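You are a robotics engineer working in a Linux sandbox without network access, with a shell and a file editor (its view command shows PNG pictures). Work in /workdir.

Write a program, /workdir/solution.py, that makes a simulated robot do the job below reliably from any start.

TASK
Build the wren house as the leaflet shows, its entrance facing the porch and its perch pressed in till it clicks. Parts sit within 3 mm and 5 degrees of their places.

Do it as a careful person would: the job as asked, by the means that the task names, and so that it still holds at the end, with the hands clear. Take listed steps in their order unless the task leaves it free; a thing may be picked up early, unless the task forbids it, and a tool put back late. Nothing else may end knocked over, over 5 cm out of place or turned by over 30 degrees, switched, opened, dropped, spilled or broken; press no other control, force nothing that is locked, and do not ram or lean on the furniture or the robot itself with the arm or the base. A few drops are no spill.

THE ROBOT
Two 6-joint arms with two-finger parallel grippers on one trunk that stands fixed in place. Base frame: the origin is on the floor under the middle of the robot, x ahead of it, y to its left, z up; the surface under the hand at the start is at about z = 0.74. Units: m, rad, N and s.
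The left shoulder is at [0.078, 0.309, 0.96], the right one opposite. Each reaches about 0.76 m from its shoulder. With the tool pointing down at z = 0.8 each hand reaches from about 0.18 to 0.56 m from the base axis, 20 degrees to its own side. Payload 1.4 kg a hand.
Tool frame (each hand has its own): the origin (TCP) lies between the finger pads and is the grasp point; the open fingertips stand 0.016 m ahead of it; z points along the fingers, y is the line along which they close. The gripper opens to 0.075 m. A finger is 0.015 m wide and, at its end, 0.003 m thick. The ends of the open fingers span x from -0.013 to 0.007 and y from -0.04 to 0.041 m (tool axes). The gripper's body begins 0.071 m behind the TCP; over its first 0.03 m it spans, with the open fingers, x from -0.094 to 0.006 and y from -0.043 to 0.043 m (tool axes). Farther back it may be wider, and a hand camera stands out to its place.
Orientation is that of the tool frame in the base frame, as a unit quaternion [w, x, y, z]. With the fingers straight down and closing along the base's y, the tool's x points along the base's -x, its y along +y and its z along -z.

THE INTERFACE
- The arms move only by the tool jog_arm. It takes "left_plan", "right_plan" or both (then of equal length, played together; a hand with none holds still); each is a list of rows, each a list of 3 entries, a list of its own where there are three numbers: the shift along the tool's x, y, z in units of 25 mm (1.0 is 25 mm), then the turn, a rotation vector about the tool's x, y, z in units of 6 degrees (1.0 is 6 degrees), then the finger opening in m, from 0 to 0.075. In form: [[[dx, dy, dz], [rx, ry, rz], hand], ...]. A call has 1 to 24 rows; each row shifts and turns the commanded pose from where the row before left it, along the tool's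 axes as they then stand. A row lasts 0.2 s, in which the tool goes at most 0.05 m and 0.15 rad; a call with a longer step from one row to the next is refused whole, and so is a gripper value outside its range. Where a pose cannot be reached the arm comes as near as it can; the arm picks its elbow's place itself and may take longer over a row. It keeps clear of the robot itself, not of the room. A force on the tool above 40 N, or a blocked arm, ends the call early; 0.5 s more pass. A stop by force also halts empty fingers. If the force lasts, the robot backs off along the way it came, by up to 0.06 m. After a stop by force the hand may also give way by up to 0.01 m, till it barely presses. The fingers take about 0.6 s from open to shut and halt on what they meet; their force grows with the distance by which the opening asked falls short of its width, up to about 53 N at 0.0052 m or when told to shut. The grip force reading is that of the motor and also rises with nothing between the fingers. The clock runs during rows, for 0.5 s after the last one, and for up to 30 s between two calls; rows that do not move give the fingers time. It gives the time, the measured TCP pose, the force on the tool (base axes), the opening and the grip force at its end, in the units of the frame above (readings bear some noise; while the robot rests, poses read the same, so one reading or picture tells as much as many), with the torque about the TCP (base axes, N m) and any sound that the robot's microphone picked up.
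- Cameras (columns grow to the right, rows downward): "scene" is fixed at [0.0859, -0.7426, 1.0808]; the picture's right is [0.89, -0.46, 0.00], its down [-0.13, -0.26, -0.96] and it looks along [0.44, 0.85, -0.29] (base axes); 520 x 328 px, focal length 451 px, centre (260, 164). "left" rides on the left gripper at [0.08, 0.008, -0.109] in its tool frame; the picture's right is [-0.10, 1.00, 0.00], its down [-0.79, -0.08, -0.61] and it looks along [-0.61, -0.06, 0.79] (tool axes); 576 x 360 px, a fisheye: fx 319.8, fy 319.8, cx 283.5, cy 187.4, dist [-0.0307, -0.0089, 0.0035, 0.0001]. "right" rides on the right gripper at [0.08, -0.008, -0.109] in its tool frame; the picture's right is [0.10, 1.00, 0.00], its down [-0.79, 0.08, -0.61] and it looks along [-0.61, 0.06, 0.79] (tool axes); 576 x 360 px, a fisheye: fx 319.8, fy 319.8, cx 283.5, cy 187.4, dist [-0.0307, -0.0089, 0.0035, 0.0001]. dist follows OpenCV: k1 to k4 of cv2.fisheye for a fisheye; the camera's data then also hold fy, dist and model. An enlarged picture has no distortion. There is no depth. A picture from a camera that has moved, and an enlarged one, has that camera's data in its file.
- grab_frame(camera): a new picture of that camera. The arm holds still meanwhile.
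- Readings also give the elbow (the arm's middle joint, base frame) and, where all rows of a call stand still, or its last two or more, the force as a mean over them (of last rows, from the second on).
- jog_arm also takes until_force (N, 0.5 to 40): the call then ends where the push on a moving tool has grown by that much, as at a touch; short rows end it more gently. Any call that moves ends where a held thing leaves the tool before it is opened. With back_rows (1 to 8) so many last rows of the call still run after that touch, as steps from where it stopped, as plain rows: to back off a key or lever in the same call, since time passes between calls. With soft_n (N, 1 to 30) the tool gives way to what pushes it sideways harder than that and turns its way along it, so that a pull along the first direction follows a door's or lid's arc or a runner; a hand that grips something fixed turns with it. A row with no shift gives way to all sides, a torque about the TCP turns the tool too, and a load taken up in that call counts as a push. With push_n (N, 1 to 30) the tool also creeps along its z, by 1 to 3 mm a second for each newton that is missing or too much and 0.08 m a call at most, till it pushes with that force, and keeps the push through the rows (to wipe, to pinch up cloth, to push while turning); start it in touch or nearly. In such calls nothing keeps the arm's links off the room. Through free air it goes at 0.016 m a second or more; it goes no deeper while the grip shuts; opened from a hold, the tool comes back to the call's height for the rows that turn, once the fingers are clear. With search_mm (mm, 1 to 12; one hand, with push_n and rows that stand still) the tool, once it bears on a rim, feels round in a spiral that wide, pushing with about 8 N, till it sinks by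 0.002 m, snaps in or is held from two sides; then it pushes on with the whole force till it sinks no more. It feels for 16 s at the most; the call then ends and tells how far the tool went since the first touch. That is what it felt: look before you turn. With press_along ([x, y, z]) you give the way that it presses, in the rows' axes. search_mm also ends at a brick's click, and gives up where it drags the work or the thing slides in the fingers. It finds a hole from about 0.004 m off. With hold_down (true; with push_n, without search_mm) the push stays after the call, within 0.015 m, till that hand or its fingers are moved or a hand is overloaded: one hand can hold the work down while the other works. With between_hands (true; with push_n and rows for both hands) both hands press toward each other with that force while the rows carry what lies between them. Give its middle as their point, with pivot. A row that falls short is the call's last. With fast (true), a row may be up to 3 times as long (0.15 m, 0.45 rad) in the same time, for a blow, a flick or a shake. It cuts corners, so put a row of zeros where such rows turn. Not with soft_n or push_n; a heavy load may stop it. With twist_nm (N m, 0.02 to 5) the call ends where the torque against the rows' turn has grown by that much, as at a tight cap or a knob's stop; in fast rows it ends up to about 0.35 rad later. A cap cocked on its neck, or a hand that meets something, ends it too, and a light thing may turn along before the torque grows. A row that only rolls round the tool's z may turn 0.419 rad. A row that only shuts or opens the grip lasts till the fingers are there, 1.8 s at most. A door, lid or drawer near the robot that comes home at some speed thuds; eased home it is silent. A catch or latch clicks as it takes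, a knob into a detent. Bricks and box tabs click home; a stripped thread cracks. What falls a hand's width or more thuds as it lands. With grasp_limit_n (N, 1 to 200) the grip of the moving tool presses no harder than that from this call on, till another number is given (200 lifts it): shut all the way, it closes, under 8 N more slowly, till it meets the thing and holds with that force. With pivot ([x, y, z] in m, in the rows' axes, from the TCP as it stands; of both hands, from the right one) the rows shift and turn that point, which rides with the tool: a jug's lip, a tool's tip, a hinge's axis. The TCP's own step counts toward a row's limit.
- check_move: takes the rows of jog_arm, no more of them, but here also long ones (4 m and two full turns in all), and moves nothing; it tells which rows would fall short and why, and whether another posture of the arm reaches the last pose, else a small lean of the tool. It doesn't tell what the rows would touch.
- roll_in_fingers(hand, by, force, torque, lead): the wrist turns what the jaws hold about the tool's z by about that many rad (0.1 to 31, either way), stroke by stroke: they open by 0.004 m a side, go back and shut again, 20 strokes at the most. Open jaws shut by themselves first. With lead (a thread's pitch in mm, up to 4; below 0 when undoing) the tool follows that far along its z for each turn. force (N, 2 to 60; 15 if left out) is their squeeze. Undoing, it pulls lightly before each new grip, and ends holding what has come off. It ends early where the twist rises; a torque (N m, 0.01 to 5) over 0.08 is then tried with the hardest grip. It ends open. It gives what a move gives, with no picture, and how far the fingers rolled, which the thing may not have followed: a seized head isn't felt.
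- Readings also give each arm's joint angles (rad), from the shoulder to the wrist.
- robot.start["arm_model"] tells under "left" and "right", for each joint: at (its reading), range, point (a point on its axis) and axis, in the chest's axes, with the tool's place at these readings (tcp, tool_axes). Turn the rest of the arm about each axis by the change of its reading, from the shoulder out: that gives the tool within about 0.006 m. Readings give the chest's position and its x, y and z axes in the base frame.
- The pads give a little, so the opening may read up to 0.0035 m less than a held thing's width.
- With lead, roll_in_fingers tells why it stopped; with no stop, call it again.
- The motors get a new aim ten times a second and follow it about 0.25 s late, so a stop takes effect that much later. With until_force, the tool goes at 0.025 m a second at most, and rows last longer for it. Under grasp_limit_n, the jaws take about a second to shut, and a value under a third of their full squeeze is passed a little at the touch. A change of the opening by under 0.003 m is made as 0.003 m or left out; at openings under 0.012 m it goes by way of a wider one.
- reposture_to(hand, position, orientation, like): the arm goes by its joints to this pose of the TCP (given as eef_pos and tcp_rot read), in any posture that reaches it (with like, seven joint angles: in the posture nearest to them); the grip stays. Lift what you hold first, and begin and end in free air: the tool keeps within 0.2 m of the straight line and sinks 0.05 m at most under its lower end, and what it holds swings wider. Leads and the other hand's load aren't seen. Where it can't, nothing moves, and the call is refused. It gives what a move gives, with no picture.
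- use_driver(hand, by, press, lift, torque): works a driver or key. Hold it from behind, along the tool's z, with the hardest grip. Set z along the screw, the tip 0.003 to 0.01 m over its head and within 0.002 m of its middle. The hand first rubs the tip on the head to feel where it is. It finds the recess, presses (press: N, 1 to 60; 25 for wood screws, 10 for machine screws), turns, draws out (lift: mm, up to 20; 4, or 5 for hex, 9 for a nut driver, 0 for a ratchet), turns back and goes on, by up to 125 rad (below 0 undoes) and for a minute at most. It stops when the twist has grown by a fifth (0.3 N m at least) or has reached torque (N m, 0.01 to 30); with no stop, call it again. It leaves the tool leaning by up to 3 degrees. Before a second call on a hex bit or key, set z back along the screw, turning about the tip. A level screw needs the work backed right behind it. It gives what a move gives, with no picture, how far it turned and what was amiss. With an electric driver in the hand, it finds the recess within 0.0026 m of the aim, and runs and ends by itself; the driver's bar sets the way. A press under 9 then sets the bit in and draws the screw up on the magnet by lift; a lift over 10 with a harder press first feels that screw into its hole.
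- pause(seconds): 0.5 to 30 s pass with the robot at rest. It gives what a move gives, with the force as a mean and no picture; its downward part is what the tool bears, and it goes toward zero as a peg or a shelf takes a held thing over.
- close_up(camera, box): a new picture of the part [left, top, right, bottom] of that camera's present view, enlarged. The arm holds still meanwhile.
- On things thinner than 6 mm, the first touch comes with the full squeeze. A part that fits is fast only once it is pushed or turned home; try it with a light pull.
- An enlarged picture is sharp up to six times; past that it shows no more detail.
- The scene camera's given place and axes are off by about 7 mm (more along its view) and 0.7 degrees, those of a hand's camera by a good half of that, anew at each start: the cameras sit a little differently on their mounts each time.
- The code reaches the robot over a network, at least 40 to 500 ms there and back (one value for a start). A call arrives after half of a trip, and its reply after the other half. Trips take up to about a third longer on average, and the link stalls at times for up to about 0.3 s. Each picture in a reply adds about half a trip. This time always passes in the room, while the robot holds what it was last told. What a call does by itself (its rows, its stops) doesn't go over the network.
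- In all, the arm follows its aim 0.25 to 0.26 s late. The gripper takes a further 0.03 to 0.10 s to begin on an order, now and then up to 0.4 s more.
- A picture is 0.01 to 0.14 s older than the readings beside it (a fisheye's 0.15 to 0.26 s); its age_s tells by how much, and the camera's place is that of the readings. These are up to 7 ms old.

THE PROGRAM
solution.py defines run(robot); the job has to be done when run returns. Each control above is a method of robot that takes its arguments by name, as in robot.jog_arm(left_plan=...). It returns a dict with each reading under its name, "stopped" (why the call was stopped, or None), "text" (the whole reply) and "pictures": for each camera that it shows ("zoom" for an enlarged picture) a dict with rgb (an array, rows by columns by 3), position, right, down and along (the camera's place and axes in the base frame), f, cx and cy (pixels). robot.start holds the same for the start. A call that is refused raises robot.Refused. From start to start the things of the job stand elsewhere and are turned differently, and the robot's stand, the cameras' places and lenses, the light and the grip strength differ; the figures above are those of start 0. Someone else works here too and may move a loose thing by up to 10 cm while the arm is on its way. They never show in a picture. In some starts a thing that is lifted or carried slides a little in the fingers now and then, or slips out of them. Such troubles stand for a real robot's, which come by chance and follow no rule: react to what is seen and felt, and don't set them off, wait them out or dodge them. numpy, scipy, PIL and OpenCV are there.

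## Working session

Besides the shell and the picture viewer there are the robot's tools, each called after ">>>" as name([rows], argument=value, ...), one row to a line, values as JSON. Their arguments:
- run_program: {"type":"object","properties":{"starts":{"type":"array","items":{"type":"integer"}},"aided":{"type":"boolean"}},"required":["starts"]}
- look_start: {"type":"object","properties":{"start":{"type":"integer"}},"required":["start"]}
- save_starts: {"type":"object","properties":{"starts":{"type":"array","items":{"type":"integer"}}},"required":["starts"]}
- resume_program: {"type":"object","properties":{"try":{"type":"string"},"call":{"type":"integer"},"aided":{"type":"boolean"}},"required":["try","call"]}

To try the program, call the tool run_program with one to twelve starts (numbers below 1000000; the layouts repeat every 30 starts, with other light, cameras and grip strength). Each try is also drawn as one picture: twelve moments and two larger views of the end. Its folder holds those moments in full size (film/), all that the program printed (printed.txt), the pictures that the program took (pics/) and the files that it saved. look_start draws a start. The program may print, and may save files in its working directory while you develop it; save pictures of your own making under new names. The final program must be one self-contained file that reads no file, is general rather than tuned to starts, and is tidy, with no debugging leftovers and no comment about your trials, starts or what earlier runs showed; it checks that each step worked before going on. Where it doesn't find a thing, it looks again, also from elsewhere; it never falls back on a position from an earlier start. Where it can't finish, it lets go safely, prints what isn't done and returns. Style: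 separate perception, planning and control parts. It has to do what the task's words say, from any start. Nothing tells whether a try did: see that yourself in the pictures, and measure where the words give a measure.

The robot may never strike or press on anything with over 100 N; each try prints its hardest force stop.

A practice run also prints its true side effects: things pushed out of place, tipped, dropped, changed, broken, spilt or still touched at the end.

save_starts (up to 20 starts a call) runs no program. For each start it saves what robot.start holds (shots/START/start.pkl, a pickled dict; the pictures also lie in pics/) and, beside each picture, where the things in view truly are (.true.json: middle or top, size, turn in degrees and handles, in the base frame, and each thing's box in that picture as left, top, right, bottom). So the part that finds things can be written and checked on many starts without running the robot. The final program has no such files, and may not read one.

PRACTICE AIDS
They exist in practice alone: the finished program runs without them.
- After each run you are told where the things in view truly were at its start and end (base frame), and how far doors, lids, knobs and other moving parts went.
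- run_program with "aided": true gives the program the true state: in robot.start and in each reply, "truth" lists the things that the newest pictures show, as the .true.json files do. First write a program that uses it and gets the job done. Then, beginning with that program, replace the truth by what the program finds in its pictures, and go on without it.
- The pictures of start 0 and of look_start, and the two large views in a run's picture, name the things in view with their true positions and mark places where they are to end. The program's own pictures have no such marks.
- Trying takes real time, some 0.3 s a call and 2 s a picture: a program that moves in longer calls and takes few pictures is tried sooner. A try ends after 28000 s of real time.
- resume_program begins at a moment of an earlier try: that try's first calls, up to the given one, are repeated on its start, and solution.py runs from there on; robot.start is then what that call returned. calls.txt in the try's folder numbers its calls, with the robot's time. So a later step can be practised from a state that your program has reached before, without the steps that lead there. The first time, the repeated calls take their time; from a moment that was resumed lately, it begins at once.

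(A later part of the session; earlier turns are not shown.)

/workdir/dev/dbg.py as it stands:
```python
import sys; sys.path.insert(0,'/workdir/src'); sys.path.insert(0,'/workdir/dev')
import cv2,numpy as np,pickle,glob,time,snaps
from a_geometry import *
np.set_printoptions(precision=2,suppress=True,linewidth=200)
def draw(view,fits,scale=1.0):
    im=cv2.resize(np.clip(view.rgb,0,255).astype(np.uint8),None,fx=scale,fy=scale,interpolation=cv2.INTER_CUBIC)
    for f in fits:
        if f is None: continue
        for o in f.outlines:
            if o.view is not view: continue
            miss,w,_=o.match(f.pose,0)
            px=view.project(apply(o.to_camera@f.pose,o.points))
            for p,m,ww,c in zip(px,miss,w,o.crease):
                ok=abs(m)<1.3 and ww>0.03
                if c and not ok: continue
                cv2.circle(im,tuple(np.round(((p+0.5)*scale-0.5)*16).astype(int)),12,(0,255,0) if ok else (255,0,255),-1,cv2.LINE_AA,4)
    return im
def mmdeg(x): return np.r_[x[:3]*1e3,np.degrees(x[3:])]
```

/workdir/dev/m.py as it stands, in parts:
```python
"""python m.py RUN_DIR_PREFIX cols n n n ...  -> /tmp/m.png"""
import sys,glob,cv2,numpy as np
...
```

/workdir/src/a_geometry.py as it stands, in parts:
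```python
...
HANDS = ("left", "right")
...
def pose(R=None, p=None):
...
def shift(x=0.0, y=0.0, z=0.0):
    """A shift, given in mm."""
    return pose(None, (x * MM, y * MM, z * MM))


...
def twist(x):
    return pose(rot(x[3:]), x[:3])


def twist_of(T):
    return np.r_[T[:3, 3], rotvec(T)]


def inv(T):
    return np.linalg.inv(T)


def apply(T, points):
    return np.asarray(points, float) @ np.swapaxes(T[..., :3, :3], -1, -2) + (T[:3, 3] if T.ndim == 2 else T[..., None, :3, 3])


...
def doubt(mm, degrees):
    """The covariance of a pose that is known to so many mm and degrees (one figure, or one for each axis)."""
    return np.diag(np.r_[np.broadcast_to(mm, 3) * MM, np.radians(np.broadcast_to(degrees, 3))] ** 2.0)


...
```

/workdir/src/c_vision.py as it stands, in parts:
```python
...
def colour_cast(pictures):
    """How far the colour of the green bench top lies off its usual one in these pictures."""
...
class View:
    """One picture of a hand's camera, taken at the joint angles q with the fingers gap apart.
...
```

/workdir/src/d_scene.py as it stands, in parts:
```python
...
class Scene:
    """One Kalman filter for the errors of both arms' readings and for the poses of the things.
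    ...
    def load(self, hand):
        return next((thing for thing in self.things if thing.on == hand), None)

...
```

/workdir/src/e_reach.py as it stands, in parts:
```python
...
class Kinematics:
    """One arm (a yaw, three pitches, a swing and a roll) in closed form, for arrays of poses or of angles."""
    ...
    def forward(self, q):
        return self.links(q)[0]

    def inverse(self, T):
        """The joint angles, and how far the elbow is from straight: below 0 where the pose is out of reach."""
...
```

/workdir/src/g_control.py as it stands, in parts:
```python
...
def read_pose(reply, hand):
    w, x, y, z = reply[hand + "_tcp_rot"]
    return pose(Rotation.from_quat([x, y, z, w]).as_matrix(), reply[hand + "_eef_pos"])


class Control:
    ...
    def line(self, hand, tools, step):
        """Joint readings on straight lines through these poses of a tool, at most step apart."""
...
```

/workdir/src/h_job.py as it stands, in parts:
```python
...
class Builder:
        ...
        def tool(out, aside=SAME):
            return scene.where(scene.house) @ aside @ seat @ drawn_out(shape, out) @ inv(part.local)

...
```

```bash
cd /workdir/dev; cat > an1.py <<'E'
from dbg import *
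from h_job import *
np.set_printoptions(precision=2,suppress=True,linewidth=220)
for run in sys.argv[1:]:
    D=pickle.load(open(f'/workdir/runs/{run}/exp.pkl','rb')); hand=D['hand']; K=Kinematics(D['start'],hand); cmd=None; print(run,hand)
    ref=np.mean([apply(inv(l['tool'])@l['pose'],(0,0,0))*0+l['pose'][:3,3] for r in D['out'] for l in r['looks'] if l['waited']],axis=0)
    for r in D['out']:
        T=read_pose(r['reply'],hand)
        if cmd is None: cmd=T@pose(None,-r['d']); q0=None
        cmd=cmd@pose(None,r['d']); qc=K.inverse(cmd)[0]; q=K.inverse(read_pose(r['reply2'],hand))[0]; q1=K.inverse(T)[0]
        dq=np.degrees(qc-(qc if q0 is None else q0)); q0=qc
        print('d',T[:3,:3]@r['d']*1e3,'dq',dq,'lag',np.degrees(qc-q),'creep %.2f'%np.abs(np.degrees(q-q1)).max(),' '.join('%s%s'%('w' if l['waited'] else 'n',(l['pose'][:3,3]-ref)*1e3) for l in r['looks']))
E
python an1.py 016_start61
```

```text
016_start61 right
d [-3.93  3.26 -2.54] dq [0. 0. 0. 0. 0. 0.] lag [-0.02  0.02 -0.06  0.04 -0.01 -0.02] creep 0.06 n[-0.68  0.83 -0.45] w[-0.62  0.83 -0.47]
d [5.77 7.05 2.92] dq [ 0.33  1.34 -2.88  1.53  0.14  0.3 ] lag [-0.04 -0.03 -0.23  0.73 -0.01  0.1 ] creep 0.10 w[-1.02  0.48 -0.4 ]
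d [-0.91 -4.66 -0.46] dq [-0.46 -0.6   1.08 -0.46 -0.2  -0.42] lag [-0.2  -0.23 -0.02  0.24 -0.24 -0.37] creep 0.19 n[ 0.96 -1.04  0.19] w[ 0.68 -0.92  0.51]
d [-0.05  0.01 -0.62] dq [ 0.01  0.06  0.07 -0.13  0.    0.01] lag [-0.2  -0.17  0.05  0.12 -0.24 -0.37] creep 0.00 w[ 0.6  -0.82  0.48]
d [ 2.18 -3.12  5.03] dq [-0.55 -0.54 -0.46  1.02 -0.23 -0.5 ] lag [-0.25 -0.36 -0.17  0.6  -0.46 -0.63] creep 0.15 n[ 0.93 -0.7   0.28] w[ 0.79 -0.79  0.35]
d [-5.5  -4.09 -2.85] dq [-0.03 -0.97  2.29 -1.32 -0.01 -0.03] lag [-0.08 -0.34  0.27 -0.36 -0.35 -0.4 ] creep 0.05 w[ 0.85 -1.03  0.26]
d [3.81 1.76 0.03] dq [-0.11  0.77 -1.22  0.46 -0.05 -0.1 ] lag [-0.1   0.08 -0.12  0.25 -0.32 -0.52] creep 0.24 n[ 1.05 -0.92 -0.33] w[ 0.84 -1.03 -0.47]
d [-0.28  1.45 -0.76] dq [ 0.2   0.19 -0.11 -0.1   0.08  0.18] lag [-0.08 -0.12  0.14  0.03 -0.36 -0.37] creep 0.04 w[ 0.47 -0.15 -0.44]
d [17.46 -1.43  7.3 ] dq [-1.56  1.87 -4.85  3.06 -0.66 -1.42] lag [-0.    0.29 -0.23  0.32 -0.54 -0.34] creep 0.14 n[ 0.84 -2.06 -0.42] w[ 0.1  -1.32 -0.58]
d [-11.68   2.52  -5.46] dq [ 1.22 -1.02  3.05 -2.1   0.52  1.11] lag [ 0.23 -0.23 -0.11 -0.04  0.05  0.08] creep 0.21 w[-0.81  0.94  0.22]
d [-7.79 -8.46 -3.29] dq [-0.37 -1.73  3.62 -1.88 -0.16 -0.33] lag [ 0.07 -0.29 -0.12  0.05 -0.04 -0.17] creep 0.03 n[ 0.05 -0.16  0.04] w[ 0.29 -0.06  0.45]
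d [-1.66 -0.44 -1.44] dq [ 0.08 -0.13  0.6  -0.47  0.04  0.08] lag [ 0.16 -0.43  0.01 -0.05  0.03 -0.09] creep 0.05 w[0.23 0.02 0.31]
d [10.32 -1.6   1.96] dq [-1.03  1.23 -2.46  1.29 -0.44 -0.93] lag [ 0.04 -0.06 -0.03  0.43 -0.17 -0.41] creep 0.11 n[ 1.07 -0.88 -0.56] w[ 0.45 -0.96 -0.54]
d [-2.79 -1.99  3.65] dq [-0.02 -1.04  0.68  0.36 -0.01 -0.02] lag [ 0.07 -0.4   0.24  0.37 -0.24 -0.37] creep 0.00 w[ 0.43 -0.94  0.39]
d [-1.81  4.51 -1.84] dq [ 0.69  0.38 -0.11 -0.31  0.29  0.63] lag [ 0.18 -0.05 -0.06  0.11  0.05  0.05] creep 0.10 n[-0.91  1.05 -0.34] w[-0.85  0.88 -0.31]
d [-0.25 -0.17  0.42] dq [ 0.   -0.1   0.05  0.05  0.    0.  ] lag [ 0.17 -0.15 -0.04  0.19  0.05  0.05] creep 0.02 w[-0.8   0.82 -0.25]
d [-7.51  6.39 -4.18] dq [ 1.39  0.01  1.12 -1.19  0.59  1.26] lag [ 0.06 -0.09  0.04 -0.21  0.34 -0.01] creep 0.02 n[-0.75  1.36 -0.05] w[-0.53  0.97  0.17]
d [2.82 4.41 6.82] dq [ 0.28  0.17 -2.06  1.87  0.12  0.26] lag [ 0.09  0.02 -0.12  0.47  0.41  0.02] creep 0.03 w[-0.54  0.88 -0.42]
d [ 1.96 -7.14 -6.62] dq [-1.01  0.26  1.31 -1.53 -0.43 -0.92] lag [-0.14  0.09  0.09 -0.22 -0.02 -0.61] creep 0.05 n[ 0.7  -1.2  -0.73] w[ 0.59 -1.3  -0.71]
d [ 0.68 -1.06  0.26] dq [-0.18 -0.03 -0.02  0.06 -0.08 -0.17] lag [-0.13  0.15 -0.21  0.1  -0.18 -0.68] creep 0.03 w[ 0.55 -0.81 -0.29]
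d [-3.99  1.19  6.78] dq [ 0.48 -1.23  0.16  1.05  0.2   0.43] lag [ 0.11 -0.26 -0.04  0.46  0.07 -0.14] creep 0.17 n[-0.52  0.99  0.35] w[-0.47  1.01  0.36]
d [5.04 4.74 2.25] dq [ 0.14  1.06 -2.24  1.17  0.06  0.13] lag [ 0.04  0.01 -0.04  0.46  0.1  -0.17] creep 0.03 w[-0.74  0.8  -0.61]
d [-5.1  -2.41 -0.47] dq [ 0.14 -1.    1.7  -0.7   0.06  0.13] lag [ 0.07 -0.21 -0.23  0.13  0.2  -0.12] creep 0.27 n[-1.06  0.69 -0.12] w[-0.59  1.02  0.04]
d [-1.04  0.73  0.2 ] dq [ 0.17 -0.1   0.11 -0.01  0.07  0.16] lag [ 0.08 -0.39  0.09 -0.1   0.27  0.03] creep 0.02 w[-0.11  1.11  0.33]
d [ 3.82  5.47 -3.69] dq [ 0.31  1.58 -1.52 -0.08  0.13  0.28] lag [ 0.06 -0.08  0.06  0.01  0.38 -0.03] creep 0.13 n[-0.11  1.26 -0.07] w[-0.71  0.82 -0.31]
d [ -5.41 -12.12   3.84] dq [-0.99 -2.55  3.   -0.41 -0.42 -0.89] lag [ 0.02 -0.37  0.03 -0.14 -0.06 -0.36] creep 0.04 w[ 0.87 -0.94  0.32]
d [ 5.57  3.25 -6.59] dq [-0.07  1.93 -1.29 -0.64 -0.03 -0.07] lag [ 0.04  0.   -0.15 -0.07 -0.03 -0.47] creep 0.05 n[ 1.19 -0.58 -1.85] w[ 0.65 -1.11 -0.38]
d [ 0.49 -1.73  0.95] dq [-0.25 -0.21  0.08  0.14 -0.1  -0.22] lag [ 0.01 -0.1  -0.18  0.16 -0.08 -0.49] creep 0.02 w[ 0.69 -1.    0.13]
d [-8.03  1.55  0.73] dq [ 0.86 -1.14  1.62 -0.51  0.37  0.78] lag [ 0.09 -0.34 -0.01 -0.06  0.24 -0.1 ] creep 0.16 n[-0.5   1.08  0.39] w[-0.46  1.05  0.35]
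d [ 4.35  4.22 -3.6 ] dq [ 0.13  1.52 -1.44 -0.09  0.05  0.12] lag [-0.03 -0.02 -0.12 -0.04  0.16 -0.06] creep 0.02 w[-0.54  0.93 -0.47]
d [-0.37 -2.57  0.55] dq [-0.27 -0.39  0.48 -0.07 -0.12 -0.25] lag [ 0.02 -0.3   0.12  0.01  0.1  -0.37] creep 0.07 n[ 0.54 -0.62  0.21] w[ 0.61 -0.57  0.19]
d [-1.19  0.32  2.18] dq [ 0.14 -0.39  0.04  0.35  0.06  0.13] lag [ 0.07 -0.3   0.    0.5   0.16 -0.2 ] creep 0.00 w[ 0.26 -0.12  0.31]
d [ 0.93 -1.93  7.57] dq [-0.3  -0.89 -0.61  1.51 -0.13 -0.27] lag [-0.08 -0.29 -0.11  0.45 -0.03 -0.56] creep 0.15 n[ 1.13 -0.83  0.4 ] w[ 1.1  -0.93  0.34]
d [  5.16  -1.47 -11.46] dq [-0.6   1.9   0.03 -1.9  -0.26 -0.55] lag [-0.01  0.2  -0.11 -0.1  -0.24 -0.55] creep 0.02 w[ 0.27 -0.98 -0.63]
d [-0.9   5.08 -0.9 ] dq [ 0.68  0.5  -0.55  0.02  0.29  0.62] lag [ 0.06 -0.1   0.05 -0.04  0.01 -0.16] creep 0.21 n[-0.83  1.16 -0.2 ] w[-0.96  0.77 -0.25]
d [-0.21 -1.33  1.18] dq [-0.14 -0.31  0.17  0.14 -0.06 -0.13] lag [ 0.03 -0.34  0.11  0.16  0.13 -0.11] creep 0.02 w[-0.67  0.33  0.06]
d [-1.41 -1.25 -0.12] dq [-0.03 -0.33  0.56 -0.23 -0.01 -0.03] lag [-0.02 -0.47  0.08  0.07  0.03 -0.28] creep 0.00 n[-0.33  0.6   0.37] w[-0.31  0.61  0.36]
d [ 0.28  0.01 -0.84] dq [-0.02  0.14  0.   -0.14 -0.01 -0.02] lag [ 0.01 -0.35  0.06 -0.03  0.04 -0.26] creep 0.02 w[-0.03  0.17  0.22]
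d [-0.26 -0.21  0.63] dq [-0.   -0.13  0.04  0.09 -0.   -0.  ] lag [ 0.01 -0.47  0.09  0.07  0.05 -0.25] creep 0.00 n[-0.1   0.17  0.22] w[-0.09  0.07  0.23]
d [ 0.51 -0.88 -0.83] dq [-0.15  0.08  0.09 -0.17 -0.06 -0.13] lag [-0.08 -0.35 -0.   -0.08  0.04 -0.33] creep 0.02 w[0.11 0.   0.34]
d [-0.93 -2.73  1.55] dq [-0.25 -0.6   0.55  0.07 -0.11 -0.23] lag [-0.06 -0.34 -0.19  0.21 -0.04 -0.56] creep 0.03 n[ 0.71 -0.77  0.71] w[ 0.63 -0.86  0.37]
d [-2.34  1.37  0.72] dq [ 0.36 -0.3   0.28 -0.    0.15  0.33] lag [-0.01 -0.37 -0.1   0.25  0.   -0.26] creep 0.13 w[-0.45  0.87  0.18]
d [0.27 0.92 1.31] dq [ 0.09 -0.01 -0.33  0.34  0.04  0.08] lag [-0.05 -0.47 -0.11  0.26  0.04 -0.2 ] creep 0.03 n[-0.5   1.04  0.35] w[-0.6   1.09  0.06]
d [ 0.75  0.16 -0.28] dq [-0.04  0.16 -0.18  0.02 -0.02 -0.04] lag [ 0.05 -0.25 -0.35  0.38  0.03 -0.21] creep 0.02 w[-0.17  0.14  0.23]
```

```bash
cd /workdir/dev; cat > an2.py <<'E'
from dbg import *
from h_job import *
from scipy.optimize import least_squares
np.set_printoptions(precision=3,suppress=True,linewidth=220)
def analyse(run,mode):
    D=pickle.load(open(f'/workdir/runs/{run}/exp.pkl','rb')); hand=D['hand']; K=Kinematics(D['start'],hand)
    sc=Scene({h:Kinematics(D['start'],h) for h in HANDS},D['mounts']); sc.errors=D['errors']
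    L=[l for r in D['out'] for l in r['looks'] if l['waited']]
    q=np.array([l['q'] for l in L])
    def res(x,show=False):
        b=np.radians(x[:6]); F=L[0]['pose']@twist(x[6:12]*1e-3); s=np.zeros(6); out=[]; raw=[]
        for k,l in enumerate(L):
            if k:
                dq=q[k]-q[k-1]
                if mode=='play': s=np.clip(s-dq,-np.abs(b),np.abs(b))
                elif mode=='dahl': s=s+(-np.sign(dq)*b-s)*(1-np.exp(-np.abs(dq)/np.radians(x[12])))
                elif mode=='ramp': s=np.clip(s-dq*x[12],-np.abs(b),np.abs(b))
            T=sc.tool(hand,q[k]+s)
            e=twist_of(inv(inv(l['tool'])@l['pose'])@inv(T)@F)
            if k>1:
                C=np.linalg.inv(l['info'])+doubt(0.1,0.03)
                out.append(np.linalg.solve(np.linalg.cholesky(C),e)); raw.append(np.r_[e[:3]*1e3,np.degrees(e[3:])])
        if show: return np.array(raw)
        return np.r_[np.concatenate(out),x[:6]*0.5]
    r=least_squares(res,np.r_[np.full(6,0.1),np.zeros(6),0.3 if mode!='ramp' else 0.9],diff_step=None,x_scale=1)
    J=r.jac; sd=np.sqrt(np.diag(np.linalg.pinv(J.T@J)))
    print(run,hand,mode,'b',r.x[:6],'+-',sd[:6],'p %.2f'%r.x[12],'cost %.0f'%r.cost,'rms',res(r.x,True).std(0))
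for run in sys.argv[1:]:
    for mode in('none','play','dahl','ramp'): analyse(run,mode)
E
python an2.py 016_start61 016_start73; python an1.py 016_start73 | head -30
```

```text
016_start61 right none b [0.001 0.001 0.001 0.001 0.001 0.001] +- [2. 2. 2. 2. 2. 2.] p 0.30 cost 1251 rms [0.926 0.433 0.371 0.049 0.026 0.106]
016_start61 right play b [ 0.15   0.05   0.006 -0.     0.058  0.036] +- [0.003 0.003 0.002 0.004 0.005 0.016] p 0.30 cost 58 rms [0.121 0.181 0.124 0.026 0.02  0.026]
016_start61 right dahl b [0.152 0.059 0.013 0.016 0.048 0.009] +- [0.004 0.004 0.003 0.005 0.013 0.024] p 0.17 cost 93 rms [0.177 0.193 0.173 0.026 0.021 0.025]
016_start61 right ramp b [0.147 0.053 0.007 0.    0.055 0.035] +- [0.003 0.003 0.002 0.004 0.005 0.016] p 0.95 cost 58 rms [0.127 0.178 0.124 0.026 0.02  0.026]
016_start73 left none b [0. 0. 0. 0. 0. 0.] +- [2. 2. 2. 2. 2. 2.] p 0.30 cost 631 rms [0.762 0.162 0.218 0.062 0.036 0.124]
016_start73 left play b [ 0.15   0.029  0.012  0.014 -0.001  0.03 ] +- [0.004 0.004 0.003 0.005 0.005 0.018] p 0.30 cost 58 rms [0.182 0.131 0.172 0.055 0.036 0.044]
016_start73 left dahl b [0.155 0.029 0.012 0.011 0.09  0.043] +- [0.005 0.005 0.004 0.006 0.038 0.024] p 0.15 cost 78 rms [0.227 0.138 0.181 0.055 0.035 0.048]
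016_start73 left ramp b [0.15  0.029 0.012 0.014 0.001 0.03 ] +- [0.005 0.004 0.003 0.005 0.005 0.018] p 0.99 cost 58 rms [0.182 0.132 0.172 0.055 0.036 0.043]
016_start73 left
d [-1.82  4.89 -2.3 ] dq [0. 0. 0. 0. 0. 0.] lag [-0.01  0.14 -0.14  0.16  0.01 -0.  ] creep 0.16 n[ 0.84  0.92 -0.12] w[0.2  0.32 0.09]
d [9.34 2.07 0.01] dq [-1.5   1.1  -1.36  0.14 -0.16 -1.5 ] lag [ 0.03  0.45 -0.45  0.27 -0.23 -0.06] creep 0.03 w[ 0.18  0.81 -0.15]
d [-3.55 -3.1   0.74] dq [ 0.9  -0.21  0.05  0.23  0.1   0.9 ] lag [ 0.25  0.31 -0.31  0.38 -0.1   0.5 ] creep 0.02 n[-0.94 -0.61  0.06] w[-0.94 -0.66  0.02]
d [-0.21  0.02 -0.58] dq [ 0.02  0.04  0.11 -0.14  0.    0.02] lag [ 0.04  0.31 -0.29  0.34 -0.13  0.29] creep 0.05 w[-1.1  -0.56  0.01]
d [ 1.31 -3.6   5.01] dq [ 0.35  0.06 -1.41  1.38  0.04  0.35] lag [ 0.1   0.39 -0.53  0.5  -0.12  0.35] creep 0.00 n[-0.79 -0.48  0.48] w[-0.8  -0.52  0.39]
d [-7.38  0.08 -0.76] dq [ 0.95 -0.98  1.42 -0.35  0.1   0.95] lag [ 0.18  0.21 -0.14  0.13  0.05  0.53] creep 0.08 w[-0.58 -0.4   0.12]
d [ 3.92 -0.97 -1.16] dq [-0.37  0.83 -0.72 -0.14 -0.04 -0.37] lag [-0.01  0.45 -0.41  0.12  0.01  0.11] creep 0.03 n[ 0.51  0.29 -0.12] w[ 0.46  0.25 -0.15]
d [ 0.4   1.28 -0.98] dq [-0.24  0.01  0.26 -0.28 -0.03 -0.24] lag [ 0.01  0.51 -0.38  0.19  0.01 -0.09] creep 0.02 w[ 0.58  0.87 -0.37]
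d [ 14.63 -11.54   3.58] dq [-0.19  3.23 -5.05  1.81 -0.02 -0.19] lag [ 0.05  0.36 -0.31  0.52 -0.06 -0.15] creep 0.12 n[ 1.15  0.94 -0.43] w[ 0.57  0.93 -0.34]
d [-9.01  8.97 -3.33] dq [-0.14 -2.08  3.58 -1.51 -0.02 -0.14] lag [-0.07  0.23 -0.05 -0.1  -0.09 -0.18] creep 0.04 w[0.53 0.84 0.25]
d [-11.81  -1.93   0.24] dq [ 1.81 -1.44  1.75 -0.15  0.19  1.8 ] lag [ 0.    0.26 -0.04 -0.14  0.1   0.23] creep 0.08 n[-0.89 -0.58 -0.3 ] w[-0.25 -0.53 -0.01]
d [-1.94  0.63 -0.94] dq [ 0.17 -0.24  0.55 -0.3   0.02  0.17] lag [-0.05  0.3   0.01 -0.23  0.09  0.18] creep 0.09 w[-0.46 -0.76  0.05]
d [ 7.47 -7.55  0.06] dq [ 0.06  2.08 -2.62  0.55  0.01  0.06] lag [-0.16  0.56 -0.2   0.21 -0.07  0.1 ] creep 0.09 n[-0.38 -1.18  0.15] w[-0.41 -0.43 -0.26]
d [-2.18  0.31  4.5 ] dq [ 0.24 -0.88 -0.08  0.98  0.03  0.24] lag [-0.03  0.08 -0.02  0.28  0.02  0.21] creep 0.04 w[-0.21 -0.65  0.37]
d [ 0.7   4.58 -2.35] dq [-0.73 -0.25  0.95 -0.76 -0.08 -0.73] lag [-0.19  0.24 -0.19  0.09 -0.02 -0.3 ] creep 0.08 n[ 0.12  0.79 -0.5 ] w[0.48 0.53 0.19]
d [-0.16  0.04  0.49] dq [ 0.02 -0.09 -0.02  0.11  0.    0.02] lag [-0.17  0.33 -0.41  0.22 -0.02 -0.28] creep 0.06 w[0.6  0.94 0.22]
d [-3.18  9.46 -3.88] dq [-0.94 -1.26  2.61 -1.43 -0.1  -0.94] lag [-0.24  0.45 -0.53  0.14 -0.11 -0.35] creep 0.09 n[ 0.73  1.06 -0.47] w[0.71 0.52 0.06]
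d [6.74 2.04 4.93] dq [-1.18  0.11 -1.44  1.24 -0.13 -1.17] lag [ 0.02  0.48 -0.5   0.36 -0.15 -0.19] creep 0.25 w[0.44 0.58 0.2 ]
d [-4.61 -7.12 -5.18] dq [ 1.63  0.93  0.23 -1.02  0.18  1.63] lag [-0.16  0.59 -0.42  0.07 -0.08  0.08] creep 0.24 n[-0.65 -0.45 -0.74] w[-0.28 -0.39 -0.4 ]
d [-0.02 -1.24  0.33] dq [ 0.18  0.13 -0.25  0.14  0.02  0.18] lag [-0.07  0.51 -0.44  0.18 -0.07  0.17] creep 0.03 w[-0.55 -0.71 -0.37]
d [-0.34  3.72  7.02] dq [-0.49 -1.4  -0.14  1.5  -0.05 -0.49] lag [-0.12  0.29 -0.56  0.67 -0.09 -0.22] creep 0.03 n[ 1.2   1.05 -0.08] w[0.71 0.61 0.02]
d [7.24 0.73 0.05] dq [-1.03  0.96 -1.18  0.14 -0.11 -1.03] lag [ 0.04  0.34 -0.41  0.57 -0.14 -0.16] creep 0.12 w[ 0.08  0.36 -0.11]
d [-5.42  1.26  1.07] dq [ 0.51 -1.09  1.05  0.08  0.06  0.51] lag [ 0.18  0.23 -0.35  0.64 -0.11  0.33] creep 0.02 n[-0.78 -0.46  0.24] w[-0.58 -0.57  0.19]
d [-0.3   1.23  0.24] dq [-0.14 -0.24  0.23  0.   -0.02 -0.14] lag [ 0.15  0.12 -0.09  0.49 -0.12  0.18] creep 0.02 w[-0.34 -0.14  0.46]
d [ 5.01  1.74 -5.48] dq [-0.89  1.16  0.04 -1.27 -0.1  -0.89] lag [-0.07  0.45 -0.42  0.23 -0.24 -0.16] creep 0.17 n[ 0.29  0.6  -0.09] w[0.39 0.75 0.1 ]
d [-10.09  -5.98   7.3 ] dq [ 2.19 -1.52 -0.09  1.79  0.24  2.18] lag [-0.12  0.13 -0.49  0.78 -0.07  0.13] creep 0.03 w[-0.3  -0.44  0.14]
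d [ 4.2  -1.16 -8.13] dq [-0.39  1.73  0.04 -1.8  -0.04 -0.39] lag [-0.11  0.4  -0.51  0.35 -0.08 -0.09] creep 0.02 n[ 0.69  0.81 -0.69] w[0.88 0.54 0.03]
d [-0.35 -1.62  1.18] dq [ 0.28  0.03 -0.35  0.35  0.03  0.28] lag [-0.01  0.18 -0.58  0.73  0.02  0.12] creep 0.02 w[ 0.29  0.16 -0.11]
d [-4.99  6.22  1.97] dq [-0.24 -1.81  1.69  0.1  -0.03 -0.24] lag [-0.07  0.1  -0.47  0.78 -0.08 -0.16] creep 0.02 n[ 0.17  1.03 -0.05] w[0.5  0.51 0.13]
```

```bash
cd /workdir/dev; cat > an3.py <<'E'
from dbg import *
from h_job import *
import matplotlib; matplotlib.use('Agg'); import matplotlib.pyplot as plt
np.set_printoptions(precision=3,suppress=True,linewidth=220)
fig,ax=plt.subplots(len(sys.argv)-1,6,figsize=(20,4*(len(sys.argv)-1)))
for row,run in enumerate(sys.argv[1:]):
    D=pickle.load(open(f'/workdir/runs/{run}/exp.pkl','rb')); hand=D['hand']; K=Kinematics(D['start'],hand); cmd=None
    C=[];Q=[];Q1=[]
    for r in D['out']:
        T=read_pose(r['reply'],hand)
        if cmd is None: cmd=T@pose(None,-r['d'])
        cmd=cmd@pose(None,r['d']); C.append(K.inverse(cmd)[0]); Q.append(K.inverse(read_pose(r['reply2'],hand))[0]); Q1.append(K.inverse(T)[0])
    C,Q,Q1=np.degrees([C,Q,Q1])
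    for j in range(6):
        x=C[1:,j]-Q[:-1,j]; y=C[1:,j]-Q[1:,j]
        ax[row,j].plot(x,y,'.'); ax[row,j].plot(x,C[1:,j]-Q1[1:,j],'r.',ms=2); ax[row,j].plot([-1,1],[-1,1],'k',lw=.3); ax[row,j].set_xlim(-2.5,2.5); ax[row,j].set_ylim(-.8,.8); ax[row,j].grid()
plt.tight_layout(); plt.savefig('/tmp/m.png',dpi=80)
E
python an3.py 016_start61 016_start73
```

```text
Traceback (most recent call last):
  File "/workdir/dev/an3.py", line 3, in <module>
    import matplotlib; matplotlib.use('Agg'); import matplotlib.pyplot as plt
    ^^^^^^^^^^^^^^^^^
ModuleNotFoundError: No module named 'matplotlib'
```

View /tmp/m.png

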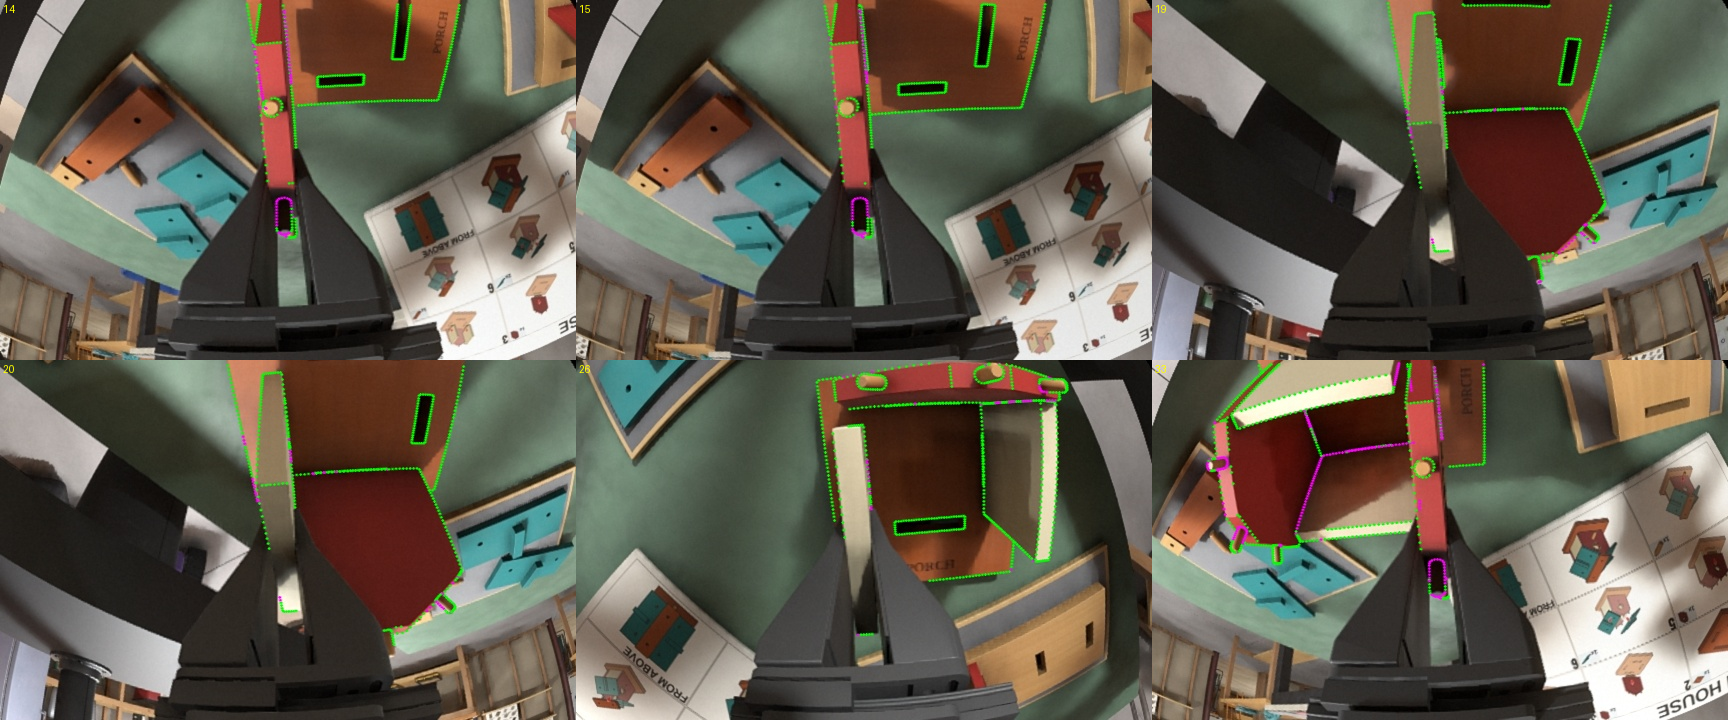

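```bash
cd /workdir/dev; cat > plot.py <<'E'
import cv2,numpy as np
def panel(series,xl,yl,size=(280,280),title=''):
    im=np.full((size[1],size[0],3),255,np.uint8)
    def P(x,y): return (int((x-xl[0])/(xl[1]-xl[0])*size[0]),int((yl[1]-y)/(yl[1]-yl[0])*size[1]))
    cv2.line(im,P(xl[0],0),P(xl[1],0),(200,200,200)); cv2.line(im,P(0,yl[0]),P(0,yl[1]),(200,200,200)); cv2.rectangle(im,(0,0),(size[0]-1,size[1]-1),(0,0,0))
    for x,y,c,kind in series:
        pts=[P(a,b) for a,b in zip(x,y)]
        if kind=='l': cv2.polylines(im,[np.array(pts)],False,c,1,cv2.LINE_AA)
        else:
            for p in pts: cv2.circle(im,p,kind,c,-1,cv2.LINE_AA)
    cv2.putText(im,title,(4,14),0,0.4,(0,0,0)); return im
E
cat > an3.py <<'E'
from dbg import *
from h_job import *
from plot import panel
rows=[]
for row,run in enumerate(sys.argv[1:]):
    D=pickle.load(open(f'/workdir/runs/{run}/exp.pkl','rb')); hand=D['hand']; K=Kinematics(D['start'],hand); cmd=None
    C=[];Q=[];Q1=[]
    for r in D['out']:
        T=read_pose(r['reply'],hand)
        if cmd is None: cmd=T@pose(None,-r['d'])
        cmd=cmd@pose(None,r['d']); C.append(K.inverse(cmd)[0]); Q.append(K.inverse(read_pose(r['reply2'],hand))[0]); Q1.append(K.inverse(T)[0])
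    C,Q,Q1=np.degrees([C,Q,Q1]); ims=[]
    for j in range(6):
        x=C[1:,j]-Q[:-1,j]; y=C[1:,j]-Q[1:,j]
        ims.append(panel([(x,y,(200,0,0),2),(x,C[1:,j]-Q1[1:,j],(0,0,255),1),([-1,1],[-1,1],(0,150,0),'l')],(-2.5,2.5),(-.8,.8),title='joint %d lag after vs before'%j))
    rows.append(np.hstack(ims))
cv2.imwrite('/tmp/m.png',np.vstack(rows))
E
python an3.py 016_start61 016_start73; python - <<'E'
import pickle
D=pickle.load(open('/workdir/runs/016_start61/exp.pkl','rb'))
for r in D['out'][3:6]: print(r['reply']['text'][-900:]); print(r['reply2']['right_joint angles'],[ (l['age'],l['time']) for l in r['looks']])
E
```

```text
time: 32.4
left_eef_pos: [0.2527, 0.3409, 0.9992]
left_tcp_rot: [0.006, -0.001, 1.0, 0.002]
left_force: [1.5, 0.6, 0.4]
left_torque: [0.02, 0.0, 0.02]
left_finger_gap: 0.0751
left_gripper_force: 0.1
left_joint angles: [-0.171, -0.129, 0.0, 1.869, 1.391, 1.573, -0.168]
left_elbow: [0.0461, 0.2978, 1.2219]
right_eef_pos: [0.4048, -0.0421, 0.8257]
right_tcp_rot: [0.202, -0.318, 0.922, 0.084]
right_force: [2.0, -0.3, 0.5]
right_torque: [-0.01, -0.03, 0.0]
right_finger_gap: 0.0751
right_gripper_force: 0.0
right_joint angles: [0.628, 0.518, 0.0, 1.824, 0.361, 1.529, -0.026]
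right_elbow: [0.1821, -0.2111, 1.1889]
right joints allow a turn about the tool's z of: [2.094, -2.094]
chest position: [-0.0001, 0.0001, 0.9599]
chest axes: [[1.0, 0.0, 0.0], [0.0, 1.0, 0.0], [0.0, 0.0, 1.0]]
[0.628, 0.518, 0.0, 1.824, 0.361, 1.529, -0.026] [(0.217, None)]
time: 34.5
left_eef_pos: [0.2527, 0.3409, 0.9992]
left_tcp_rot: [0.006, -0.001, 1.0, 0.002]
left_force: [1.4, -0.4, 0.2]
left_torque: [0.03, 0.0, 0.0]
left_finger_gap: 0.0751
left_gripper_force: 0.1
left_joint angles: [-0.171, -0.129, 0.0, 1.869, 1.391, 1.573, -0.169]
left_elbow: [0.0461, 0.2978, 1.2219]
right_eef_pos: [0.4071, -0.0451, 0.8287]
right_tcp_rot: [0.202, -0.316, 0.923, 0.083]
right_force: [0.0, -0.9, -0.8]
right_torque: [0.02, -0.04, -0.02]
right_finger_gap: 0.0751
right_gripper_force: 0.1
right_joint angles: [0.62, 0.511, 0.0, 1.819, 0.372, 1.527, -0.033]
right_elbow: [0.1811, -0.2131, 1.19]
right joints allow a turn about the tool's z of: [2.094, -2.094]
chest position: [-0.0001, 0.0001, 0.9599]
chest axes: [[1.0, 0.0, 0.0], [0.0, 1.0, 0.0], [0.0, 0.0, 1.0]]
[0.62, 0.511, 0.0, 1.819, 0.372, 1.527, -0.033] [(0.209, None), (0.228, None)]
time: 36.7
left_eef_pos: [0.2527, 0.3409, 0.9992]
left_tcp_rot: [0.006, -0.001, 1.0, 0.002]
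left_force: [0.4, 0.1, -0.8]
left_torque: [-0.01, 0.01, 0.01]
left_finger_gap: 0.0751
left_gripper_force: 0.1
left_joint angles: [-0.171, -0.129, 0.0, 1.869, 1.391, 1.573, -0.169]
left_elbow: [0.0461, 0.2978, 1.2219]
right_eef_pos: [0.4016, -0.0507, 0.8273]
right_tcp_rot: [0.199, -0.317, 0.924, 0.082]
right_force: [1.3, 2.2, -1.2]
right_torque: [0.01, 0.04, 0.01]
right_finger_gap: 0.0751
right_gripper_force: 0.1
right_joint angles: [0.616, 0.494, 0.0, 1.852, 0.363, 1.527, -0.035]
right_elbow: [0.1781, -0.2159, 1.1919]
right joints allow a turn about the tool's z of: [2.094, -2.094]
chest position: [-0.0001, 0.0001, 0.9599]
chest axes: [[1.0, 0.0, 0.0], [0.0, 1.0, 0.0], [0.0, 0.0, 1.0]]
[0.616, 0.494, 0.0, 1.854, 0.363, 1.527, -0.035] [(0.225, None)]
```

View /tmp/m.png

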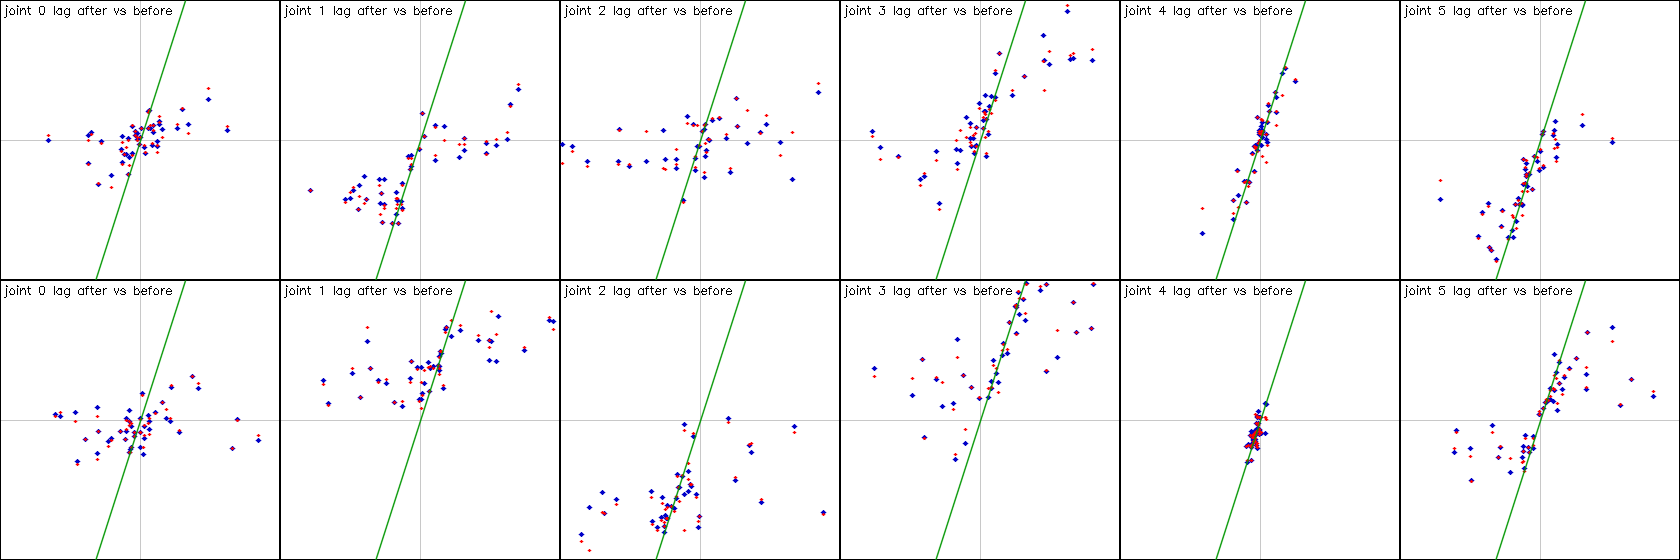

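```bash
cd /workdir/dev; cat > an4.py <<'E'
from dbg import *
from h_job import *
from scipy.optimize import least_squares
np.set_printoptions(precision=2,suppress=True,linewidth=220)
B=np.radians([0.15,0.04,0.01,0.01,0.04,0.03])
for run in sys.argv[1:]:
    D=pickle.load(open(f'/workdir/runs/{run}/exp.pkl','rb')); hand=D['hand']; K=Kinematics(D['start'],hand); cmd=None
    C=[];Q=[]
    for r in D['out']:
        T=read_pose(r['reply'],hand)
        if cmd is None: cmd=T@pose(None,-r['d'])
        cmd=cmd@pose(None,r['d']); C.append(K.inverse(cmd)[0]); Q.append(K.inverse(read_pose(r['reply2'],hand))[0])
    C,Q=np.array([C,Q]); s=np.zeros(6); S=[s]
    for dq in np.diff(Q,axis=0): s=np.clip(s-dq,-B,B); S.append(s)
    X=Q+S
    def res(h,mode,k=0):
        h=np.abs(np.radians(h)); f=np.zeros(6); out=[]; mid=np.zeros(6)
        for i in range(1,len(C)):
            dc=C[i]-C[i-1]; f2=np.clip(f+dc,-h,h); dq=dc-(f2-f)
            s2=np.clip(S[i-1]-dq,-B,B); pred=Q[i-1]+dq+s2
            if mode=='naive': pred=X[i-1]+dc
            out.append(X[i]-pred)
            f=np.clip(f2-k*(Q[i]-Q[i-1]-dq),-h,h)
        return np.array(out)[2:]
    def tcp(e): return np.array([(K.forward(q+d)@shift(z=70)-K.forward(q)@shift(z=70))[:3,3]*1e3 for q,d in zip(X[3:],e)])
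    print(run,'naive',np.degrees(res(np.zeros(6),'naive').std(0)),tcp(res(np.zeros(6),'naive')).std(0))
    for k in (0,0.5,1):
        grid=np.arange(0,0.6,0.01); h=grid[np.argmin([res(np.full(6,g),'m',k).std(0) for g in grid],axis=0)]
        e=res(h,'m',k); print('  k',k,'h',h,np.degrees(e.std(0)),tcp(e).std(0),'small moves',tcp(e)[np.linalg.norm([r['d'] for r in D['out'][3:]],axis=1)<0.004].std(0))
E
python an4.py 016_start61 016_start73
```

```text
016_start61 naive [0.22 0.28 0.19 0.34 0.19 0.26] [1.43 1.4  1.8 ]
  k 0 h [0.06 0.19 0.07 0.27 0.23 0.24] [0.06 0.11 0.16 0.14 0.05 0.09] [0.63 0.64 0.62] small moves [0.55 0.34 0.46]
  k 0.5 h [0.06 0.19 0.08 0.27 0.37 0.23] [0.07 0.1  0.14 0.14 0.05 0.09] [0.59 0.61 0.6 ] small moves [0.46 0.31 0.44]
  k 1 h [0.04 0.22 0.1  0.26 0.46 0.23] [0.07 0.1  0.14 0.14 0.05 0.1 ] [0.66 0.68 0.62] small moves [0.45 0.33 0.47]
016_start73 naive [0.22 0.22 0.16 0.28 0.07 0.25] [1.22 0.89 0.94]
  k 0 h [0.01 0.11 0.06 0.19 0.14 0.2 ] [0.11 0.09 0.13 0.11 0.03 0.1 ] [0.66 0.5  0.41] small moves [0.48 0.52 0.39]
  k 0.5 h [0.04 0.13 0.07 0.2  0.11 0.21] [0.1  0.1  0.13 0.11 0.03 0.09] [0.64 0.52 0.44] small moves [0.43 0.5  0.47]
  k 1 h [0.04 0.17 0.09 0.2  0.14 0.21] [0.1  0.12 0.12 0.12 0.03 0.09] [0.71 0.57 0.53] small moves [0.43 0.5  0.52]
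```

```bash
cd /workdir/dev; cat dbg.py; ls ../runs/015_start61 ../runs/015_start61/pics | head -30; cat ../runs/015_start61/pics/033*json; python - <<'E'
import cv2,glob,numpy as np
a=cv2.imread('/workdir/runs/015_start61/v/033.jpg')[:260,:400]
b=cv2.imread(glob.glob('/workdir/runs/015_start61/pics/033*.png')[0])[:260,:400]
cv2.imwrite('/tmp/m.png',cv2.resize(np.hstack([a,b]),None,fx=2.2,fy=2.2,interpolation=cv2.INTER_CUBIC))
for p in [(130,120),(200,125),(195,80),(75,100),(85,140),(150,175),(160,105)]: print(p,b[p[1],p[0],::-1])
E
```

```text
import sys; sys.path.insert(0,'/workdir/src'); sys.path.insert(0,'/workdir/dev')
import cv2,numpy as np,pickle,glob,time,snaps
from a_geometry import *
np.set_printoptions(precision=2,suppress=True,linewidth=200)
def draw(view,fits,scale=1.0):
    im=cv2.resize(np.clip(view.rgb,0,255).astype(np.uint8),None,fx=scale,fy=scale,interpolation=cv2.INTER_CUBIC)
    for f in fits:
        if f is None: continue
        for o in f.outlines:
            if o.view is not view: continue
            miss,w,_=o.match(f.pose,0)
            px=view.project(apply(o.to_camera@f.pose,o.points))
            for p,m,ww,c in zip(px,miss,w,o.crease):
                ok=abs(m)<1.3 and ww>0.03
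                if c and not ok: continue
                cv2.circle(im,tuple(np.round(((p+0.5)*scale-0.5)*16).astype(int)),12,(0,255,0) if ok else (255,0,255),-1,cv2.LINE_AA,4)
    return im
def mmdeg(x): return np.r_[x[:3]*1e3,np.degrees(x[3:])]
../runs/015_start61:
calls.txt
end.pkl
film
film.png
log.txt
pics
printed.txt
solution.py
start.pkl
v

../runs/015_start61/pics:
000_left.json
000_left.png
000_right.json
000_right.png
000_scene.json
000_scene.png
002_right.json
002_right.png
003_zoom.json
003_zoom.png
006_right.json
006_right.png
008_right.json
008_right.png
011_left.json
011_left.png
012_zoom.jsoncat: '../runs/015_start61/pics/033*json': No such file or directory
Traceback (most recent call last):
  File "<stdin>", line 3, in <module>
IndexError: list index out of range
```

View /tmp/m.png

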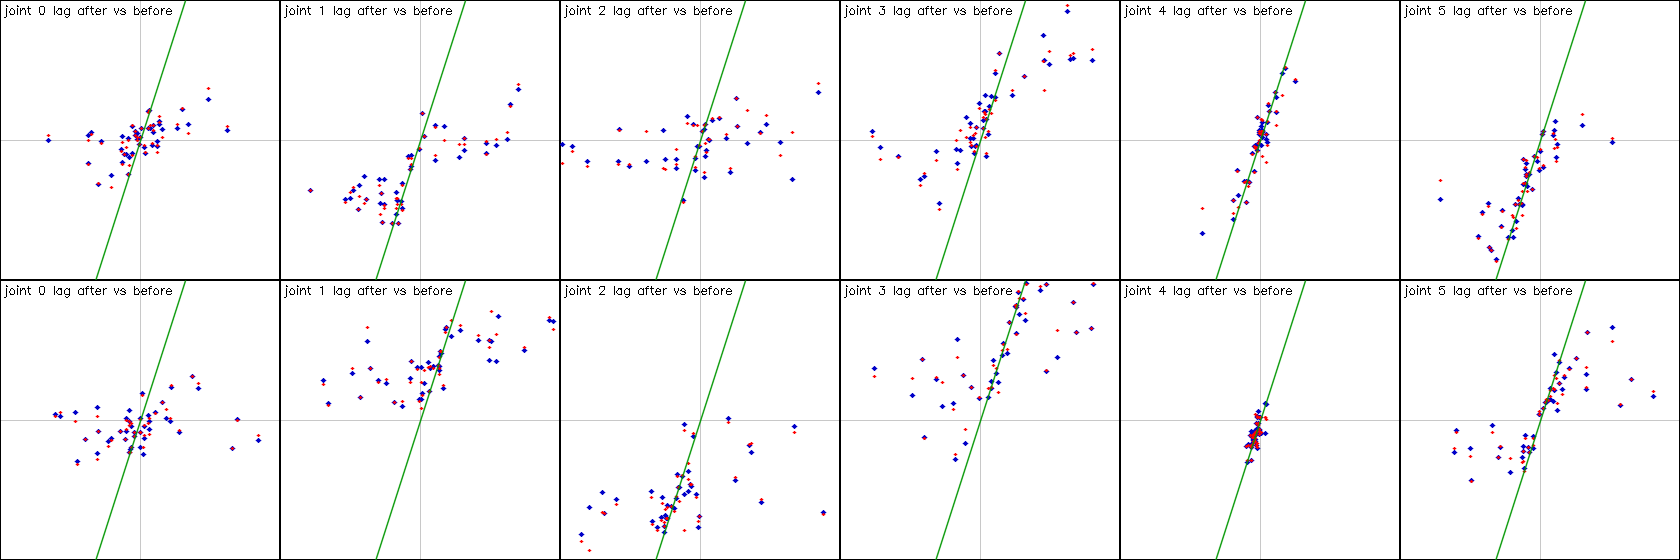

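```bash
cd /workdir/dev; cat > rp.py <<'E'
"""Replays saved views and scene states."""
from dbg import *
import json,os
from h_job import *
def folder(run): return glob.glob('/workdir/runs/'+run+'*')[0]
def picture(d,n):
    f=[f for f in sorted(glob.glob(d+'/pics/*.png'),key=lambda f:int(os.path.basename(f).split('_')[0])) if not os.path.basename(f).startswith('000')][n-1]
    p=json.load(open(f[:-4]+'.json')); p['rgb']=cv2.imread(f)[...,::-1].copy(); return p
def restore(d,st):
    start=pickle.load(open(d+'/start.pkl','rb'))
    sc=Scene({h:Kinematics(start,h) for h in HANDS},st['mounts']); sc.errors,sc.covariance,sc.q,sc.gap=st['errors'],st['cov'],st['q'],st['gap']
    for t,(on,local,missing) in zip(sc.things,st['things']): t.on=sc.things[on] if isinstance(on,int) else on; t.local=local; t.missing=missing
    return sc
def load(f):
    d=os.path.dirname(os.path.dirname(f)); D=pickle.load(open(f,'rb')); sc=restore(d,D['state']); start=pickle.load(open(d+'/start.pkl','rb')); views=[]
    for v in D['views']:
        pic=picture(d,v['n']); cast=v.get('cast')
        if cast is None: cast=colour_cast([start['pictures'][v['hand']],pic])
        views.append(View(pic,cast,v['hand'],v['q'],v.get('gap',sc.gap[v['hand']])))
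    return sc,views,sc.things[D['thing']],D
def state(run,n,k=None): return load(sorted(glob.glob(folder(run)+'/v/%03d_*%s.pkl'%(n,'' if k is None else '_%d'%k)))[0])
E
rm -f /tmp/m.png; python - <<'E'
from rp import *
sc,views,thing,D=state('015_start61',33,0)
a=cv2.imread('/workdir/runs/015_start61/v/033.jpg')[:260,:400]
b=views[0].rgb.astype(np.uint8)[:260,:400,::-1]
cv2.imwrite('/tmp/m.png',cv2.resize(np.hstack([a,b]),None,fx=2.2,fy=2.2,interpolation=cv2.INTER_CUBIC))
for p in [(130,120),(200,125),(195,80),(75,100),(85,140),(150,175),(160,105)]: print(p,b[p[1],p[0],::-1],views[0].hue[p[1],p[0]])
E
```

```text
(130, 120) [81 14  8] [ 1.42 -0.32]
(200, 125) [95 45 28] [ 0.66 -0.44]
(195, 80) [41  9  3] [ 1.11 -0.53]
(75, 100) [88 56 51] [ 0.43 -0.13]
(85, 140) [103  23  19] [ 1.17 -0.16]
(150, 175) [129 106  85] [ 0.16 -0.22]
(160, 105) [41  7  4] [ 1.25 -0.29]
```

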